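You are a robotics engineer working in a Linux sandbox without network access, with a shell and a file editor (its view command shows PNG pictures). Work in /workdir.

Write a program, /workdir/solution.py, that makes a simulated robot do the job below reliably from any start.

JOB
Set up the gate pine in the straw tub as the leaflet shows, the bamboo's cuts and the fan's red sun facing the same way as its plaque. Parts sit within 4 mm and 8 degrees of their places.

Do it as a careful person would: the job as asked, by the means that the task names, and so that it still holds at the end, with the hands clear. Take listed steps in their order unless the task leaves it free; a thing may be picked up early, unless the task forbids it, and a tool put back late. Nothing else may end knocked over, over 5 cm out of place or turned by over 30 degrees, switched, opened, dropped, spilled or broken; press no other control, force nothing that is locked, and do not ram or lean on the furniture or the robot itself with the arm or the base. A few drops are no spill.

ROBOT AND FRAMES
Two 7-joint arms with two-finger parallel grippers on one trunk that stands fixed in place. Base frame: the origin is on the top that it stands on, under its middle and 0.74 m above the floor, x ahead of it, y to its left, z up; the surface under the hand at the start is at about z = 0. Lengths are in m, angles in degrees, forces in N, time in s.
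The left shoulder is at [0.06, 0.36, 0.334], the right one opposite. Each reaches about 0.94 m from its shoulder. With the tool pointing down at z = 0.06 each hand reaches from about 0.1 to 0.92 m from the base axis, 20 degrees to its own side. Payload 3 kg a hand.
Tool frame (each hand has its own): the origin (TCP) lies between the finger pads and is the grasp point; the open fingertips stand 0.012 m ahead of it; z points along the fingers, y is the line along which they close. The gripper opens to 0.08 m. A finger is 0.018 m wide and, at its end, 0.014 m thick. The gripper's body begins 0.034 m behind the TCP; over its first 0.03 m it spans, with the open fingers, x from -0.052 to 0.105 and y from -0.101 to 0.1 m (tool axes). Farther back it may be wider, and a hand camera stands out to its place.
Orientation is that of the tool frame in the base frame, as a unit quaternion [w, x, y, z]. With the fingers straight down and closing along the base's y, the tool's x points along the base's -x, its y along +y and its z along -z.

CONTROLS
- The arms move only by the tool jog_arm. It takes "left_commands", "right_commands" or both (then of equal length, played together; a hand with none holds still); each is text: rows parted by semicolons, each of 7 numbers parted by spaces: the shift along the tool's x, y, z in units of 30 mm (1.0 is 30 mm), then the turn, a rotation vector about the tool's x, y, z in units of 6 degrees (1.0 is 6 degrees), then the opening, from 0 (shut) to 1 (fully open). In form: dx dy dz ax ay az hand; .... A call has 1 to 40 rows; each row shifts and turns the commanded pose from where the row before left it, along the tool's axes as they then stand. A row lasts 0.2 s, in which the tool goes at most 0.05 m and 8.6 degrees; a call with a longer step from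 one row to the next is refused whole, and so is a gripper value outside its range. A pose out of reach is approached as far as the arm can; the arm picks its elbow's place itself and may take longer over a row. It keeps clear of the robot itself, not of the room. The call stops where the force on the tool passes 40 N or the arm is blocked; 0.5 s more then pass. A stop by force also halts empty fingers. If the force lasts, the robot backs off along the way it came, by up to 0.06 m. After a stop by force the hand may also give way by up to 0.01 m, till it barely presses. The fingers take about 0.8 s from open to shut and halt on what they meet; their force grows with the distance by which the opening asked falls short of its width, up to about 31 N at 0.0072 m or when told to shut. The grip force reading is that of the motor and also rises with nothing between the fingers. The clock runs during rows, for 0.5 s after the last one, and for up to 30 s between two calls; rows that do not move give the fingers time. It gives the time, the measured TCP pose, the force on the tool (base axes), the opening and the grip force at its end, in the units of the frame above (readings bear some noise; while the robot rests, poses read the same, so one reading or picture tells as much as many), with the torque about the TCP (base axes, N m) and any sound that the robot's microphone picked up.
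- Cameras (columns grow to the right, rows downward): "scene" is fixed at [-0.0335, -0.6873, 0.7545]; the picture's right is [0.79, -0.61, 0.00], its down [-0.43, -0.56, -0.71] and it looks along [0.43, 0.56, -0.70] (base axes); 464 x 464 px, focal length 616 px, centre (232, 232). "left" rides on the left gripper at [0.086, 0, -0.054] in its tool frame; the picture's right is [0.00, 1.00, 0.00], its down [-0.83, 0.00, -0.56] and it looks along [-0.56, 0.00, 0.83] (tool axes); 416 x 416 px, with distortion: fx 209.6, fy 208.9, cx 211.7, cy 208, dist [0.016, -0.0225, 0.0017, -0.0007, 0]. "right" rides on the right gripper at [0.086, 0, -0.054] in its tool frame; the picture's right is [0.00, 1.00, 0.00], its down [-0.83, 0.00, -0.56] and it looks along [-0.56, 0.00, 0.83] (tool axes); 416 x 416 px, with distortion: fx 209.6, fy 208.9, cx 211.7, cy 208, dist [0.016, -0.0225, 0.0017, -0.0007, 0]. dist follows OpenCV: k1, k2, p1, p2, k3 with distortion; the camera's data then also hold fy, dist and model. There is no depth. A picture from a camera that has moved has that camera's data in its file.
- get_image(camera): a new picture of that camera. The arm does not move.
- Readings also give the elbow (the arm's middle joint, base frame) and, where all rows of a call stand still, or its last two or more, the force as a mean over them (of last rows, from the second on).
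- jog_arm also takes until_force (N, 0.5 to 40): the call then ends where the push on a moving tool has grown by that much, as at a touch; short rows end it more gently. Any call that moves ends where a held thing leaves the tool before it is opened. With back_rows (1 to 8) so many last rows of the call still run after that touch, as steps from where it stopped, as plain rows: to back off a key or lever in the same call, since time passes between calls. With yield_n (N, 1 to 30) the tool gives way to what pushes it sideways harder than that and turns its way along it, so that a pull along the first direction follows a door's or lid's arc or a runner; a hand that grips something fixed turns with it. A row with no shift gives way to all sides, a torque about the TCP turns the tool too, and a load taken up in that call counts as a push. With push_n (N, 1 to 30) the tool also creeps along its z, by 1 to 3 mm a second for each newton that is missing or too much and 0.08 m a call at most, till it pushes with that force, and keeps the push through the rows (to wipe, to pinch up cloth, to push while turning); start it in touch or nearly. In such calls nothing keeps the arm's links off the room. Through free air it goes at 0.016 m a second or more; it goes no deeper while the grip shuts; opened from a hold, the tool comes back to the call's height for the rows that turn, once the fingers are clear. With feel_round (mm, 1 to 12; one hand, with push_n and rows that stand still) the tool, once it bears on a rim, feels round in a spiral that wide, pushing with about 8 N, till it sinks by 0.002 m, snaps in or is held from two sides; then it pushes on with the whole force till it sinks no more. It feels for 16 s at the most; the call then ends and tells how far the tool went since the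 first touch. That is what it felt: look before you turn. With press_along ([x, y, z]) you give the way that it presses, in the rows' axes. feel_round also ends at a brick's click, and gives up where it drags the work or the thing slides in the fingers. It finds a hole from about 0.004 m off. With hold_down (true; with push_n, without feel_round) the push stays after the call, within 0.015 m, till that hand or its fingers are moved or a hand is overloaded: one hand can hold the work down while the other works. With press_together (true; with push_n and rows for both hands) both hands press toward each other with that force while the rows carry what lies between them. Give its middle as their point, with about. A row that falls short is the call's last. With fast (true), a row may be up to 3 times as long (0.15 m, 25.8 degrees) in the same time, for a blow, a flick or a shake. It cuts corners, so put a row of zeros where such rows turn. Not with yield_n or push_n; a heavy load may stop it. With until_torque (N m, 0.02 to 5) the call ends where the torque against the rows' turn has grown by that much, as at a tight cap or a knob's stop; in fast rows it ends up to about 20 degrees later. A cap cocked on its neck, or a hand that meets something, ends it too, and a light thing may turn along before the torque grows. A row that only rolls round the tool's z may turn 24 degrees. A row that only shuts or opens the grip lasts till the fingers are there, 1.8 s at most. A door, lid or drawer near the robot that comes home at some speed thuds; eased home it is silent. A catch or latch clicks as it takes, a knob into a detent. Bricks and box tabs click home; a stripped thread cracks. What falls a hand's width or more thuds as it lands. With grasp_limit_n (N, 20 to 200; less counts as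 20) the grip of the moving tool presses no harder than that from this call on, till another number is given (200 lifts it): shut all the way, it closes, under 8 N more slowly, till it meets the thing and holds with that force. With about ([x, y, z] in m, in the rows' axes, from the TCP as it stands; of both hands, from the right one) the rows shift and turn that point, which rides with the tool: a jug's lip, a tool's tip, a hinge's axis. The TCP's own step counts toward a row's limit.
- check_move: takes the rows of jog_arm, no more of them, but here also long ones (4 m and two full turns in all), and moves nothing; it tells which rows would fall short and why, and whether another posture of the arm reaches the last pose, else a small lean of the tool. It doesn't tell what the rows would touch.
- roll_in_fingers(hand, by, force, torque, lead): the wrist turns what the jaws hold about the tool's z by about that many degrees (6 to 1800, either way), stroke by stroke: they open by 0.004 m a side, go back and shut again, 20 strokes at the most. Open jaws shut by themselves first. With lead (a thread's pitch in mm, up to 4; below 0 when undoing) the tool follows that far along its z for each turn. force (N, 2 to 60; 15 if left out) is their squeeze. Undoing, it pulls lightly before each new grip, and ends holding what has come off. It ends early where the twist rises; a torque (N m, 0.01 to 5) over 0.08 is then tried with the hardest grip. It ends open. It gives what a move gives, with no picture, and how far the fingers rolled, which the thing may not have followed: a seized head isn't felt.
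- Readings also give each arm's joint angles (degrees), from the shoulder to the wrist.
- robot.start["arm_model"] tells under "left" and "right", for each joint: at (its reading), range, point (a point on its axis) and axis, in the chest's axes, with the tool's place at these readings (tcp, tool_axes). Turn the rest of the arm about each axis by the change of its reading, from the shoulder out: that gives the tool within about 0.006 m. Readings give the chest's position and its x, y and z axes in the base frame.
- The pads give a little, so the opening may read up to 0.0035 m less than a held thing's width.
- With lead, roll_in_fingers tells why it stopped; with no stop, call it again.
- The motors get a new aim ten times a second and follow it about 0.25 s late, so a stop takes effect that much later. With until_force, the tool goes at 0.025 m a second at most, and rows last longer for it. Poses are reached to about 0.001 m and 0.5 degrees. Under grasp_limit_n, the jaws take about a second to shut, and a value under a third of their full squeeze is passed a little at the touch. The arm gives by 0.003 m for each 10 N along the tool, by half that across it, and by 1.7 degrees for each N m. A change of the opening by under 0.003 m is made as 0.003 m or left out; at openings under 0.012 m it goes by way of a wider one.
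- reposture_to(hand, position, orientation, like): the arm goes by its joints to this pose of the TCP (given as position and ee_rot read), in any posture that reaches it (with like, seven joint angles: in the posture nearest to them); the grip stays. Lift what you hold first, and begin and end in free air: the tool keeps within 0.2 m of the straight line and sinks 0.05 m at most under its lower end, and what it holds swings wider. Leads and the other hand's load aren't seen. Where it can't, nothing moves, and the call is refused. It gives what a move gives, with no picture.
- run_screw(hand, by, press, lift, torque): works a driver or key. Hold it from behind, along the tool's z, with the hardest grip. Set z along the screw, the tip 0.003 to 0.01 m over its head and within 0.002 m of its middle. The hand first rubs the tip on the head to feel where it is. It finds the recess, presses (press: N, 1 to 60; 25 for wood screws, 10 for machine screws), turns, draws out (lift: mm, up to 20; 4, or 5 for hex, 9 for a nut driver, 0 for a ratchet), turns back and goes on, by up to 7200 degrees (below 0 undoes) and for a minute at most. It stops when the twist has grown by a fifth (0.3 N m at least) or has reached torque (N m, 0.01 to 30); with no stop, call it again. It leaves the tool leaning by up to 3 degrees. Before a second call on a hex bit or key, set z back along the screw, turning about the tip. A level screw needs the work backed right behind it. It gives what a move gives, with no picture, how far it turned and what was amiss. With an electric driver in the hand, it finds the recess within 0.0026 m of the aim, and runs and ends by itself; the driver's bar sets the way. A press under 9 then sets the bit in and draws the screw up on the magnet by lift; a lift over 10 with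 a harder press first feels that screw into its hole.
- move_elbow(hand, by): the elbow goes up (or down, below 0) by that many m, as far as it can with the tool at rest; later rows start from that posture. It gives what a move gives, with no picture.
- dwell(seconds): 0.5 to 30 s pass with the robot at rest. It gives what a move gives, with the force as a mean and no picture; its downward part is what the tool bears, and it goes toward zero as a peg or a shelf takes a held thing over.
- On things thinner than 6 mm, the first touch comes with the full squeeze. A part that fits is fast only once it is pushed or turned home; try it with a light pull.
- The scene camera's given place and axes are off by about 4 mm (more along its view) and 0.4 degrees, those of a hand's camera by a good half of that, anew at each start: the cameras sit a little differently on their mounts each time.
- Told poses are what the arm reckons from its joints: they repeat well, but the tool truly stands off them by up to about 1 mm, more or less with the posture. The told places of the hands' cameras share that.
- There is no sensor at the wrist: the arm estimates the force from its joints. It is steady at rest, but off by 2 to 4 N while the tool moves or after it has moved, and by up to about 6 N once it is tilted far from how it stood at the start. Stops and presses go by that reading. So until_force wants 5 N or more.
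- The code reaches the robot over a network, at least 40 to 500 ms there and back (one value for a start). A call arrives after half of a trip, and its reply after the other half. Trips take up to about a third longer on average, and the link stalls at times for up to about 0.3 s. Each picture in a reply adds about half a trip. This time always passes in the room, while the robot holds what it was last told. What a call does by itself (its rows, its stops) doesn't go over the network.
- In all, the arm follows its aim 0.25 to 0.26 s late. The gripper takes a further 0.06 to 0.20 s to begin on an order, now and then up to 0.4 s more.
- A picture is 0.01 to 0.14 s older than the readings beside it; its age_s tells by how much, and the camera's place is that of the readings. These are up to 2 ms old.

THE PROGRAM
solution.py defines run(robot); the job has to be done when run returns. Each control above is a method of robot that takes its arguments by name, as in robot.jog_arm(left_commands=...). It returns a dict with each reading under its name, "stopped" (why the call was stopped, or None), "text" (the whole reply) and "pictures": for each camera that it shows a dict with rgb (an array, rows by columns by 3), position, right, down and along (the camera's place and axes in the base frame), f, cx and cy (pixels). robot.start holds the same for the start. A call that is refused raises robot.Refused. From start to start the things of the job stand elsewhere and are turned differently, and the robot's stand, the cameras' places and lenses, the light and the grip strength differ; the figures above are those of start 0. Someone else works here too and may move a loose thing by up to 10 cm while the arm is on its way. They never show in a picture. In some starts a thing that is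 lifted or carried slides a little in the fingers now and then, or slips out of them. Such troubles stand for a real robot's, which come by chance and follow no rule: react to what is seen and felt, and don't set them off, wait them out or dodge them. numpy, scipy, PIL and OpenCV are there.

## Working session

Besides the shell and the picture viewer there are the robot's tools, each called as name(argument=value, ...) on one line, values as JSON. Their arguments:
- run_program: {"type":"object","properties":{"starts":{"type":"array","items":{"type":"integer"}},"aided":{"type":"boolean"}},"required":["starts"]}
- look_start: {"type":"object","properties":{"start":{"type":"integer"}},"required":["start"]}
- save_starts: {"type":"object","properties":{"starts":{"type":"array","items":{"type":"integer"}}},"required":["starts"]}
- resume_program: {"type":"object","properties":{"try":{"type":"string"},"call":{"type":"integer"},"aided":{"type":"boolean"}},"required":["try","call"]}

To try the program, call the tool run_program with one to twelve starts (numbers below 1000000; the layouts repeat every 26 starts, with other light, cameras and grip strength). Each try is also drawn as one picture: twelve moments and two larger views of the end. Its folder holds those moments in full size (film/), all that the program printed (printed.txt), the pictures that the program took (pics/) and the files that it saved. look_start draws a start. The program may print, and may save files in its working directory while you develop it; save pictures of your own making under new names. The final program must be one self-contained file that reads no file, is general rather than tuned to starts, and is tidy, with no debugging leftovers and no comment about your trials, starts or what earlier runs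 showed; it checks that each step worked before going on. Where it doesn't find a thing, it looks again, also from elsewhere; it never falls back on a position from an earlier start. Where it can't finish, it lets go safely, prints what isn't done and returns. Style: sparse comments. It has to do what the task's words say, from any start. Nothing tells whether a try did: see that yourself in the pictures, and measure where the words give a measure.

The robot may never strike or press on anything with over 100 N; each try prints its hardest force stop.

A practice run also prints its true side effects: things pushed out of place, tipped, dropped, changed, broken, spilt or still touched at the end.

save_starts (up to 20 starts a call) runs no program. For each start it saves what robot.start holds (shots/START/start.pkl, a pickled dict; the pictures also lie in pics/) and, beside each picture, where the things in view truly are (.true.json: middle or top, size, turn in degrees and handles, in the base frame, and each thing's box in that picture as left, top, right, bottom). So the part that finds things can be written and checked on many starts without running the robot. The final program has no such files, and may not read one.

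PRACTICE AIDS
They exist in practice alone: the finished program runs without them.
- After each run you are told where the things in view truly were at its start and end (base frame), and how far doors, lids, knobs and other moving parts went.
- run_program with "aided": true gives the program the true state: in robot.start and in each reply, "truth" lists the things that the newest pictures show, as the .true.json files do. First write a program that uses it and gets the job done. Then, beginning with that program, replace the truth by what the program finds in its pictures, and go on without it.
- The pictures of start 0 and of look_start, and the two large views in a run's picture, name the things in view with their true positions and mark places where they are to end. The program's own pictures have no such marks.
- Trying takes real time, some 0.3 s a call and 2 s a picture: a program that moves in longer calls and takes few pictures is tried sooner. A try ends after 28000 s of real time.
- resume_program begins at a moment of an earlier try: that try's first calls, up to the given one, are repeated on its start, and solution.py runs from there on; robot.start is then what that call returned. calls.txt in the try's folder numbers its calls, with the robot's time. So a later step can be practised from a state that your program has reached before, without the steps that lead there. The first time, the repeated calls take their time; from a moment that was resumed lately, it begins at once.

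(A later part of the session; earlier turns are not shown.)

View /workdir/view/a.png

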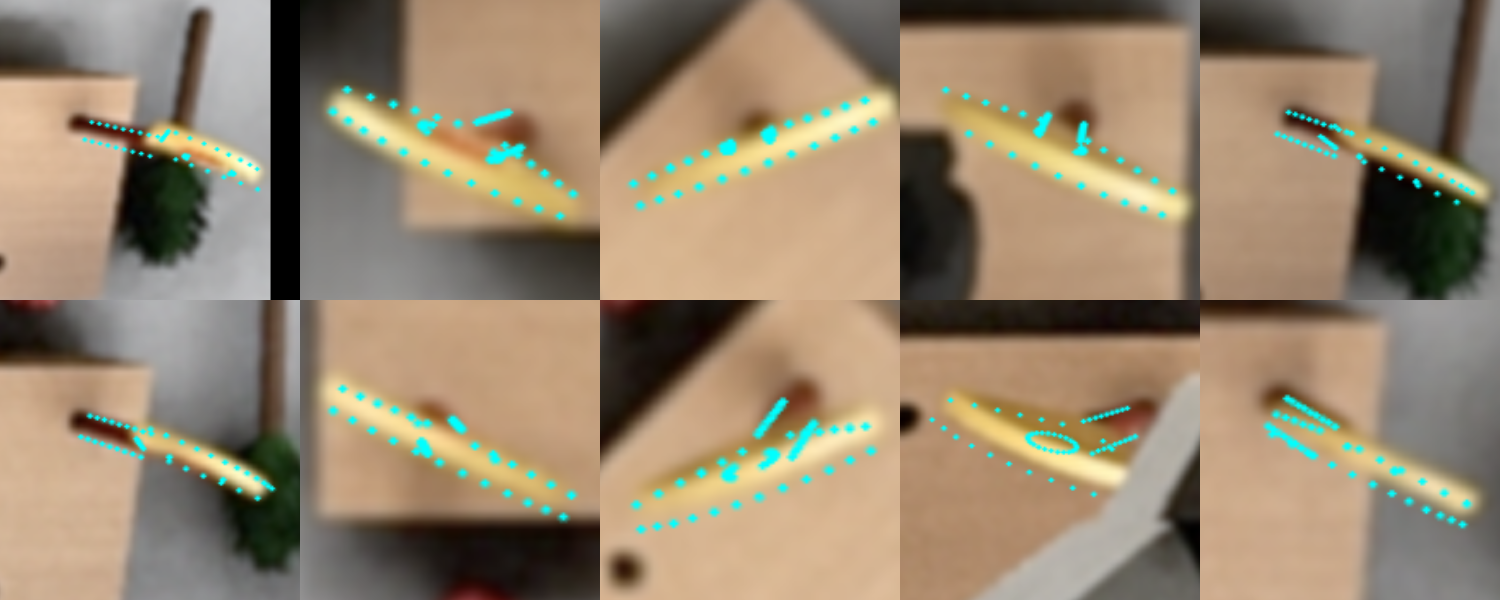

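```bash
cd /workdir; wc -l src/*.py tools/*.py; cat tools/mk.sh
```

```text
   197 src/a_geom.py
   226 src/b_arm.py
    72 src/c_things.py
   478 src/d_vision.py
   179 src/e_cell.py
   294 src/e_look.py
   315 src/f_grasp.py
   198 src/g_job.py
    45 tools/base.py
    23 tools/cam.py
    32 tools/collect.py
    26 tools/dbg1.py
    76 tools/dev.py
    38 tools/exp1.py
    41 tools/exp2.py
    22 tools/exp3.py
    32 tools/fake.py
    20 tools/fakerun.py
    45 tools/lib.py
     9 tools/mos.py
    24 tools/off.py
     3 tools/only_survey.py
    22 tools/spy.py
    59 tools/stub.py
    31 tools/study.py
    10 tools/sum.py
    14 tools/top.py
    28 tools/truth.py
  2559 total
#!/bin/bash
# mk.sh        -> solution.py with dev logging;  mk.sh final -> clean;  mk.sh FILE -> dev plus FILE
cd /workdir; cat src/a_geom.py src/b_arm.py src/c_things.py src/d_vision.py src/e_cell.py src/e_look.py src/f_grasp.py src/g_job.py > solution.py
[ "$1" = final ] || cat tools/truth.py tools/dev.py $1 >> solution.py
python3 -c "import ast;ast.parse(open('/workdir/solution.py').read())"
```

```bash
cd /workdir; cat src/a_geom.py src/b_arm.py src/c_things.py
```

```text
"""Sets up the gate pine: poles, rope ring, pine sprigs, then fan, cabbage and berries."""
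import itertools
from collections import namedtuple
from contextlib import suppress

import cv2
import numpy as np
from scipy.spatial.transform import Rotation

RNG = np.random.default_rng(1)
DEG = np.pi / 180
X, Y, Z = np.eye(3)


class Trouble(Exception):
    """A step did not work out."""


class Blocked(Trouble):
    """An arm has no way to where it should go."""


# ---------------------------------------------------------------- geometry

def unit(v):
    return v / (np.linalg.norm(v, axis=-1, keepdims=True) + 1e-12)


def length(v):
    return np.linalg.norm(v, axis=-1)


def rot(axis, angle):
    angle = np.asarray(angle, float)
    i, j = (axis + 1) % 3, (axis + 2) % 3
    R = np.zeros(angle.shape + (3, 3))
    R[..., axis, axis] = 1
    R[..., i, i] = R[..., j, j] = np.cos(angle)
    R[..., j, i] = np.sin(angle)
    R[..., i, j] = -R[..., j, i]
    return R


def pose(p=(0, 0, 0), R=np.eye(3)):
    p = np.asarray(p, float)
    T = np.zeros(np.broadcast_shapes(p.shape[:-1], R.shape[:-2]) + (4, 4))
    T[..., :3, :3], T[..., :3, 3], T[..., 3, 3] = R, p, 1
    return T


def spin(angle):
    return pose(R=rot(2, angle))


def place(T):
    return T[..., :3, 3]


def axes(T):
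    return T[..., :3, :3]


def flip(R):
    return np.swapaxes(R, -1, -2)


def inverse(T):
    return pose(-(flip(axes(T)) @ place(T)[..., None])[..., 0], flip(axes(T)))


def apply(T, points):
    return points @ flip(axes(T)) + place(T)[..., None, :]


def shifted(T, by):
    return pose(place(T) + by, axes(T))


def back(tools, by):
    return tools @ pose(-np.asarray(by)[..., None] * Z)


def to_matrix(vector):
    return Rotation.from_rotvec(vector.reshape(-1, 3)).as_matrix().reshape(vector.shape + (3,))


def to_vector(R):
    return Rotation.from_matrix(R.reshape(-1, 3, 3)).as_rotvec().reshape(R.shape[:-1])


def angle_between(a, b):
    return np.arccos(np.clip((unit(a) * unit(b)).sum(-1), -1, 1))


def heading(T):
    return np.arctan2(T[..., 1, 0], T[..., 0, 0])


def wrap(angle):
    return (angle + np.pi) % (2 * np.pi) - np.pi


def between(A, B, step, turn):
    """Poses from just after A to B."""
    d, w = place(B) - place(A), to_vector(axes(B) @ axes(A).T)
    n = int(max(length(d) / step, length(w) / turn)) + 1
    t = np.arange(1, n + 1)[:, None] / n
    return pose(place(A) + t * d, to_matrix(t * w) @ axes(A))


def circle(radius, z=0.0, n=36):
    a = np.arange(n) * 2 * np.pi / n
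    return np.c_[radius * np.cos(a), radius * np.sin(a), np.full(n, z)]


def product(*ranges):
    return np.array(list(itertools.product(*ranges)), float)


# The form is box, rod (along its z), pill (a rod with rounded ends) or bamboo (a rod with its top cut aslant).
Solid = namedtuple("Solid", "pose half form")
CUT_HEIGHT = 0.048


def box(xs, ys, zs, frame=np.eye(4)):
    span = np.array([xs, ys, zs], float)
    return Solid(frame @ pose(span.mean(1)), np.ptp(span, axis=1) / 2, "box")


def rod(a, b, radius):
    a, b = np.array(a, float), np.array(b, float)
    z = unit(b - a)
    x = unit(np.cross(np.eye(3)[np.argmin(abs(z))], z))
    return Solid(pose((a + b) / 2, np.c_[x, np.cross(z, x), z]), np.array([radius, radius, length(b - a) / 2]), "rod")


def column(radius, low, high, form="rod"):
    return Solid(pose((low + high) / 2 * Z), np.array([radius, radius, (high - low) / 2]), form)


def moved(T, solids):
    return [s._replace(pose=T @ s.pose) for s in solids]


def balls_of(solids):
    """Rows of centre and radius that fill the solids."""
    out = []
    for s in solids:
        if s.form == "box":
            r = s.half.min() * (0.15 if s.half.min() < 0.008 else 0.35)
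            counts = np.ceil(2 * (s.half - r) / max(2.6 * r, 0.011)).astype(int) + 1
            grid = product(*[np.linspace(-1, 1, n) for n in counts])
            centres = grid[abs(grid).max(1) > 0.999] * (s.half - r)
        else:
            r = s.half[0]
            reach = max(s.half[2] - (0.7 if s.form == "rod" else 1) * r, 0)
            centres = np.linspace(-reach, reach, int(np.ceil(2 * reach / max(0.8 * r, 0.012))) + 1)[:, None] * Z
        out.append(np.c_[apply(s.pose, centres), np.full(len(centres), r)])
    return np.vstack(out)


def solid_distance(s, p):
    """Signed distance of points, given as three rows in the solid's frame."""
    half, corner = s.half[:, None], s.half.min() * (s.form == "pill")
    q = abs(p) - half if s.form == "box" else np.array([np.hypot(p[0], p[1]), abs(p[2])]) - half[1:] + corner
    d = np.sqrt((np.maximum(q, 0) ** 2).sum(0)) + np.minimum(q.max(0), 0) - corner
    if s.form == "bamboo":
        d = np.maximum(d, unit(np.array([0, -CUT_HEIGHT, 2 * s.half[0]])) @ (p - half))
    return d


def distance(points, solids, far):
    """Signed distance of each point to the nearest solid, cut off at far."""
    flat = np.ascontiguousarray(points.reshape(-1, 3).T, np.float32)
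    out = np.full(flat.shape[1], far, np.float32)
    low, high = flat.min(1, initial=np.inf), flat.max(1, initial=-np.inf)
    for s in solids:
        centre, reach = place(s.pose), abs(axes(s.pose)) @ s.half + far
        a, b = (centre - reach).astype(np.float32), (centre + reach).astype(np.float32)
        if (a > high).any() or (b < low).any():
            continue
        near = np.flatnonzero((flat[2] < b[2]) & (flat[2] > a[2]) & (flat[1] < b[1])
                              & (flat[1] > a[1]) & (flat[0] < b[0]) & (flat[0] > a[0]))
        out[near] = np.minimum(out[near], solid_distance(s, axes(s.pose).T @ (flat[:, near] - centre[:, None])))
    return out.reshape(points.shape[:-1])


def gap(T, balls, solids):
    """Least room, up to 0.05, between balls that ride on the poses T and the solids."""
    out = 0.05
    for some in (balls[balls[:, 3] <= 0.013], balls[balls[:, 3] > 0.013]):
        if len(some):
            room = distance(apply(T, some[:, :3]), solids, some[:, 3].max() + 0.05) - some[:, 3]
            out = np.minimum(out, room.min(-1))
    return out


# ---------------------------------------------------------------- the arms

JOINT_OFFSETS = np.array([[0, 0, 0], [0, 0, 0], [0, 0, 0], [0.0825, 0, 0.316],
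                          [-0.0825, 0, 0.384], [0, 0, 0], [-0.088, 0, 0]])
WRIST_TO_TCP = 0.207
JOINT_WEIGHTS = np.array([1.0, 1.0, 0.8, 0.8, 0.5, 0.5, 0.3])
REST = np.array([0, -55, 0, 125, 0, 100, 0]) * DEG
OPEN, EMPTY, PADS = 0.08, 0.0008, 0.0015
PALM = [box((-0.024, 0.024), (-0.102, 0.102), (-0.1, -0.033)),
        box((-0.053, -0.02), (-0.018, 0.018), (-0.087, -0.04)),
        rod((0.093, 0, -0.092), (0.093, 0, -0.046), 0.021),
        rod((0.02, 0, -0.098), (0.085, 0, -0.072), 0.012)]
WRIST = [column(0.047, -0.285, -0.09), rod((0, -0.09, -0.125), (0, 0.09, -0.125), 0.032)]
FINGER = [box((-0.009, 0.009), (0, 0.014), (-0.008, 0.012)), rod((0, 0.0115, -0.008), (0, 0.018, -0.04), 0.0115)]
FINGER_BALLS, BODY_BALLS = balls_of(FINGER), balls_of(PALM + WRIST)


def finger_frames(width):
    return [spin(turn) @ pose(np.minimum(width, OPEN)[..., None] / 2 * Y) for turn in (0, np.pi)]


def hand_solids(width):
    return [s for T in finger_frames(width) for s in moved(T, FINGER)] + PALM + WRIST


def hand_balls(width):
    return balls_of(hand_solids(width))


def hand_gap(tools, widths, solids):
    rooms = [gap(tools @ T, FINGER_BALLS, solids) for T in finger_frames(widths)]
    return np.min(rooms + [gap(tools, BODY_BALLS, solids)], axis=0)


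class Arm:
    """Kinematics, shape and last known state of one arm."""

    def __init__(self, name, start):
        model = start["arm_model"][name]
        self.name = name
        self.side = side = 1 if name == "right" else -1
        self.shoulder = np.array(start["chest position"]) + model["point"][0]
        self.limits = np.array(model["range"]).T * DEG
        self.links = {
            0: [rod((0, -0.12, 0), (0, 0.12, 0), 0.074)],
            2: [rod((0, 0, 0.03), (0, 0, 0.28), 0.066), rod((0, 0, 0.2), (0.0825, 0, 0.316), 0.064)],
            3: [rod((0, -0.115, 0), (0, 0.115, 0), 0.062), rod((0, 0, 0), (-0.0825, 0, 0.11), 0.064),
                rod((-0.0825, 0, 0.02), (-0.0825, 0, 0.13), 0.06)],
            4: [rod((0, 0, -0.3), (0, 0, -0.17), 0.06), rod((0, side * 0.04, -0.2), (0, side * 0.08, 0), 0.045),
                rod((0, -side * 0.05, 0), (0, side * 0.13, 0), 0.056)],
            5: [rod((0, 0, 0), (-0.1, 0, 0), 0.052)]}
        self.link_balls = {k: balls_of(solids) for k, solids in self.links.items()}
        foot = pose(self.shoulder * [1, 1, 0])
        self.base = moved(foot, [column(0.072, 0, 0.16), column(0.068, 0.16, 0.34),
                                 box((-0.155, 0.025), (-0.095, 0.095), (0, 0.03)),
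                                 box((-0.15, 0), (-0.07, 0.07), (0, 0.12))])
        self.held = None
        self.grip, self.span = np.eye(4), 0.0
        self.reserved, self.failed = [], []
        self.opening = 1.0
        self.eye, self.gain = np.eye(4), None
        self.read(start)

    def read(self, reply):
        w, x, y, z = reply[self.name + "_ee_rot"]
        self.tool = pose(reply[self.name + "_position"], Rotation.from_quat([x, y, z, w]).as_matrix())
        self.q = np.array(reply[self.name + "_joint angles"]) * DEG
        self.width = reply[self.name + "_gripper_width"]
        self.force = np.array(reply[self.name + "_force"])

    def frames(self, q):
        """The seven link frames and the tool's."""
        T, out = pose(self.shoulder), []
        for k, offset in enumerate(JOINT_OFFSETS):
            T = T @ pose(offset, rot(1, q[..., k]) if k % 2 else rot(2, self.side * q[..., k]))
            out.append(T)
        return out + [T @ pose(WRIST_TO_TCP * Z)]

    def solids(self, q=None, width=None):
        F = self.frames(self.q if q is None else q)
        hand = hand_solids(self.width if width is None else width)
        return moved(F[7], hand) + [s for k, link in self.links.items() for s in moved(F[k], link)]

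    def slack(self, q):
        """How far the joints are from their ends and the elbow from being stretched."""
        ends = np.minimum(q - self.limits[0], self.limits[1] - q).min(-1)
        return np.minimum(ends, q[..., 3] - 35 * DEG)

    def postures(self, tools, step=9 * DEG):
        """Postures that reach the tool poses, and for each the index of its pose."""
        last = np.arange(self.limits[0, 6] + 10 * DEG, self.limits[1, 6] - 8 * DEG, step)
        index = np.repeat(np.arange(len(tools)), len(last))
        q7 = np.tile(last, len(tools))
        R6 = axes(tools)[index] @ rot(2, -self.side * q7)
        d = place(tools)[index] - WRIST_TO_TCP * R6[..., 2] - R6 @ JOINT_OFFSETS[6] - self.shoulder
        upper, fore = JOINT_OFFSETS[3], JOINT_OFFSETS[4]
        with np.errstate(invalid="ignore"):
            cosine = (length(d) ** 2 - upper @ upper - fore @ fore) / (2 * length(upper) * length(fore))
            q4 = np.arccos(cosine) + angle_between(upper, fore)
            d4, d6 = rot(1, -q4) @ upper + fore, np.einsum("nij,ni->nj", R6, d)
            swing = np.arccos(d4[:, 2] / np.hypot(d6[:, 0], d6[:, 2]))
        out = []
        for wrist, shoulder in product((1, -1), (1, -1)):
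            q6 = wrap(wrist * swing - np.arctan2(d6[:, 0], d6[:, 2]))
            d5 = np.einsum("nij,nj->ni", rot(1, q6), d6)
            q5 = wrap(np.arctan2(0, d4[:, 0]) - np.arctan2(d5[:, 1], d5[:, 0]))
            R3 = R6 @ rot(1, -q6) @ rot(2, -q5) @ rot(1, -q4)
            q1 = np.arctan2(shoulder * R3[:, 1, 2], shoulder * R3[:, 0, 2])
            q2 = shoulder * np.arccos(np.clip(R3[:, 2, 2], -1, 1))
            q3 = np.arctan2(shoulder * R3[:, 2, 1], -shoulder * R3[:, 2, 0])
            out.append(np.c_[self.side * q1, q2, self.side * q3, q4, self.side * q5, q6, q7])
        q, index = np.vstack(out), np.tile(index, 4)
        good = (self.slack(q) > 5 * DEG) & (abs(q[:, 0]) < 120 * DEG) & (abs(q[:, 2]) < 125 * DEG)
        return q[good], index[good]

    def jacobian(self, q):
        F = self.frames(q)
        turn = np.stack([T[..., :3, 1] if k % 2 else self.side * T[..., :3, 2] for k, T in enumerate(F[:7])], -2)
        lever = place(F[7])[..., None, :] - np.stack([place(T) for T in F[:7]], -2)
        return F[7], flip(np.concatenate([np.cross(turn, lever), turn], -1))

    def follow(self, q, tools, each=False):
        """The postures through which the arm jogs along the tool poses, and whether it keeps up."""
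        out, good = [], []
        for goal in tools:
            for _ in range(2):
                T, J = self.jacobian(q)
                error = np.concatenate([place(goal) - place(T), to_vector(axes(goal) @ flip(axes(T)))], -1)
                q = q + (flip(J) @ np.linalg.solve(J @ flip(J) + 1e-5 * np.eye(6), error[..., None]))[..., 0]
            good.append((length(error) < 0.006) & (self.slack(q) > 3 * DEG))
            out.append(q)
        return np.array(out), np.array(good) if each else np.all(good, axis=0)

    def ease(self, q):
        """From 0 to 1: how freely the tool can move on from these postures."""
        J = self.jacobian(q)[1]
        least = np.sqrt(np.maximum(np.linalg.eigvalsh(J @ flip(J))[..., 0], 0))
        upright = (q[..., 1] + 85 * DEG) / (25 * DEG)
        return np.clip(np.minimum.reduce([least / 0.1, self.slack(q) / (20 * DEG), upright]), 0, 1)

    def price(self, q):
        """Awkward postures cost more, and so do those like the ones in which something failed."""
        price = 0.3 * joint_distance(q, REST) + 3 * (1 - self.ease(q))
        T = self.frames(q)[7]
        for bad in self.failed:
            B = self.frames(bad)[7]
            apart = length(place(T) - place(B)) / 0.08 + length(axes(T) - axes(B)).sum(-1) / 1.5
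            price += 3 * np.maximum(1 - joint_distance(q, bad) / 0.6, 0) + 3 * np.maximum(1 - apart, 0)
        return price

    def link_room(self, q, solids):
        F = self.frames(q)
        rooms = [gap(F[k], self.link_balls[k], solids) for k in (2, 3, 4, 5)]
        return np.min(rooms, axis=0)

    def own_room(self, q, balls):
        """Room between what rides on the tool and the arm's own links."""
        F = self.frames(q)
        rooms = [gap(F[7], balls, self.base)] + [gap(F[k], self.link_balls[k], self.base) for k in (4, 5)]
        rooms += [gap(inverse(F[k]) @ F[7], balls, self.links[k]) for k in (0, 2, 3)]
        rooms += [gap(inverse(F[0]) @ F[k], self.link_balls[k], self.links[0]) for k in (4, 5)]
        front = balls[balls[:, 2] > -0.1]
        rooms.append(gap(inverse(F[4]) @ F[7], front, self.links[4]) + 0.01)
        return np.min(rooms, axis=0)

    def room(self, q, balls, solids):
        """Least room of the whole arm; the links have to keep a little more than the hand."""
        links = self.link_room(q, solids) - 0.008
        return np.minimum.reduce([gap(self.frames(q)[7], balls, solids), links, self.own_room(q, balls)])


def joint_distance(a, b):
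    return length((a - b) * JOINT_WEIGHTS)


def joint_path(arm, start, goal, balls, solids, margin=0.03):
    """Corners of a clear path in joint space, or None."""
    ends = np.array([start, goal])
    tight = arm.room(ends, balls, solids) - 0.002

    def free_share(a, b):
        t = np.linspace(0, 1, int(joint_distance(a, b) / 0.03) + 2)
        q = a + t[:, None] * (b - a)
        need = np.minimum(margin, (tight + 0.04 * joint_distance(q[:, None], ends)).min(1))
        blocked = np.flatnonzero(arm.room(q, balls, solids) < need)
        return t[max(blocked[0] - 2, 0)] if len(blocked) else 1.0

    def grow(tree, target):
        nodes, parents = tree
        near = int(np.argmin(joint_distance(np.array(nodes), target)))
        share = free_share(nodes[near], target)
        if share > 0:
            nodes.append(nodes[near] + share * (target - nodes[near]))
            parents.append(near)
        return share

    def branch(tree):
        out, k = [], len(tree[0]) - 1
        while k >= 0:
            out.append(tree[0][k])
            k = tree[1][k]
        return out

    def targets():
        for spread, count in ((0.2, 30), (0.4, 60), (0.6, 150), (1.0, 300)):
            q = RNG.dirichlet([1, 1, 1], 1000) @ np.array([start, goal, REST]) + RNG.normal(size=(1000, 7)) * spread
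            x, y, z = place(arm.frames(q)[7]).T
            q = q[(arm.ease(q) > 0.7) & ((x > 0.15) & (abs(y) < 0.6) & (z < 0.7) | (spread == 1))]
            q = q[arm.room(q, balls, solids) > margin + 0.005]
            yield from q[np.argsort(joint_distance(q[:, None], ends).sum(1))][:2 * count:2]

    if free_share(start, goal) == 1:
        return [goal]
    trees = ([start], [-1]), ([goal], [-1])
    for n, target in enumerate(targets()):
        one, other = trees[n % 2], trees[1 - n % 2]
        if grow(one, target) > 0 and grow(other, one[0][-1]) == 1:
            path = branch(trees[0])[::-1] + branch(trees[1])[1:]
            out, k = [], 0
            while k < len(path) - 1:
                k = next((j for j in range(len(path) - 1, k + 1, -1) if free_share(path[k], path[j]) == 1), k + 1)
                out.append(path[k])
            return out
    return None


# ---------------------------------------------------------------- the things

KINDS = ("tub", "leaflet", "corner", "sprig stand", "pole stand", "pot", "twine",
         "tall pole", "medium pole", "short pole", "fan", "ring", "pine", "pine", "berry", "cabbage")
TUB_TOP = 0.075
POLE_RADIUS, STEM_RADIUS = 0.014, 0.005
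RING_RADIUS, ROPE_RADIUS = 0.045, 0.006
BIG_HOLE, SMALL_HOLE = 0.0148, 0.0058
HOLE_DEPTH = 0.045
POLES = {"tall pole": 0.235, "medium pole": 0.2, "short pole": 0.165}
# Stem length, whole length, radius of the head.
SPRIGS = {"pine": (0.083, 0.155, 0.019), "berry": (0.075, 0.122, 0.018), "cabbage": (0.065, 0.096, 0.022)}
FAN_STEM, FAN_LENGTH, BLADE = 0.082, 0.125, 0.005
# In the tub's frame, with the plaque towards -y.
HOLES = {"tall pole": np.array([0, 0.022, TUB_TOP]),
         "medium pole": np.array([-0.017, -0.011, TUB_TOP]),
         "short pole": np.array([0.017, -0.011, TUB_TOP])}
HOLES.update({name: rot(2, a * DEG) @ [0.07, 0, TUB_TOP] for name, a in
              (("left pine", 160), ("right pine", 20), ("fan", -35), ("cabbage", -90), ("berry", -145))})
HOLES["ring"] = np.array([0, 0, TUB_TOP + ROPE_RADIUS])
POLE_STAND_HOLES = np.array([[0.055, 0, 0.008], [0, 0, 0.008], [-0.055, 0, 0.008]])
SPRIG_STAND_HOLES = np.array([[0.07, 0.04, 0.006], [0, 0.04, 0.006], [-0.07, 0.04, 0.006],
                              [0.035, -0.04, 0.006], [-0.035, -0.04, 0.006]])
LEAFLET_FACE = pose((0, -0.0965, 0), rot(0, 60 * DEG))

TABLE = box((-0.1, 1), (-1, 1), (-0.2, 0))
WALLS = [box((0, 0.7), (-2, 0.7), (0, 2)), box((-2, 0), (0, 0.7), (0, 2))]
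POST = [column(0.052, 0, 0.08), box((-0.125, 0.076), (-0.034, 0.034), (0.065, 0.125)),
        rod((-0.012, 0, 0.11), (-0.19, 0, 1.0), 0.026), box((-0.25, -0.03), (-0.07, 0.07), (0.9, 1.15))]
UNSEEN = [box((0.12, 0.8), (-0.65, 0.7), (0, 0.27))] + moved(pose((0.7, 0.62, 0)), WALLS)


def solids_of(kind):
    if kind in POLES:
        return [column(POLE_RADIUS, 0, POLES[kind], "bamboo")]
    if kind in SPRIGS:
        stem, whole, radius = SPRIGS[kind]
        return [column(STEM_RADIUS, 0, stem + 0.002), column(radius, stem - 0.001, whole, "pill")]
    if kind == "ring":
        rope = circle(RING_RADIUS + 0.0005, n=16)
        return [rod(a, b, ROPE_RADIUS + 0.0005) for a, b in zip(rope, np.roll(rope, 1, 0))]
    return {"fan": [column(STEM_RADIUS, 0, FAN_STEM + 0.005),
                    box((-0.016, 0.016), (-0.002, 0.002), (FAN_STEM + 0.005, FAN_LENGTH)),
                    box((-0.03, 0.03), (-0.002, 0.002), (FAN_STEM + 0.018, FAN_LENGTH - 0.003))],
            "tub": [column(0.092, 0, TUB_TOP)],
            "pole stand": [box((-0.095, 0.095), (-0.045, 0.045), (0, 0.04))],
            "sprig stand": [box((-0.1, 0.1), (-0.065, 0.065), (0, 0.042))],
            "leaflet": [box((-0.213, 0.213), (0, 0.31), (-0.12, 0.004), LEAFLET_FACE)],
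            "corner": WALLS,
            "pot": [column(0.082, 0, 0.143)],
            "twine": [column(0.045, 0, 0.076)]}[kind]


class Thing:
    """Something on the table; its pose is None until it is found."""

    def __init__(self, kind, where=None):
        self.kind, self.pose = kind, where
        self.shape = solids_of(kind)
        self.marks = marks_of(kind)
        self.colour, self.token = token_of(kind)
        self.loose = kind in POLES or kind in SPRIGS or kind in ("ring", "fan")
        self.hole, self.lost = None, where is None
        self.round = kind in SPRIGS or kind == "ring"
        self.freedom = np.array([1, 1, 1, 1, 1, not self.round] if self.loose else [1, 1, 0, 0, 0, 1], float)
        self.stem = SPRIGS[kind][0] if kind in SPRIGS else FAN_STEM if kind == "fan" else np.inf
        self.depth = 0 if kind == "ring" else HOLE_DEPTH

    def solids(self):
        return [] if self.pose is None else moved(self.pose, self.shape)
```

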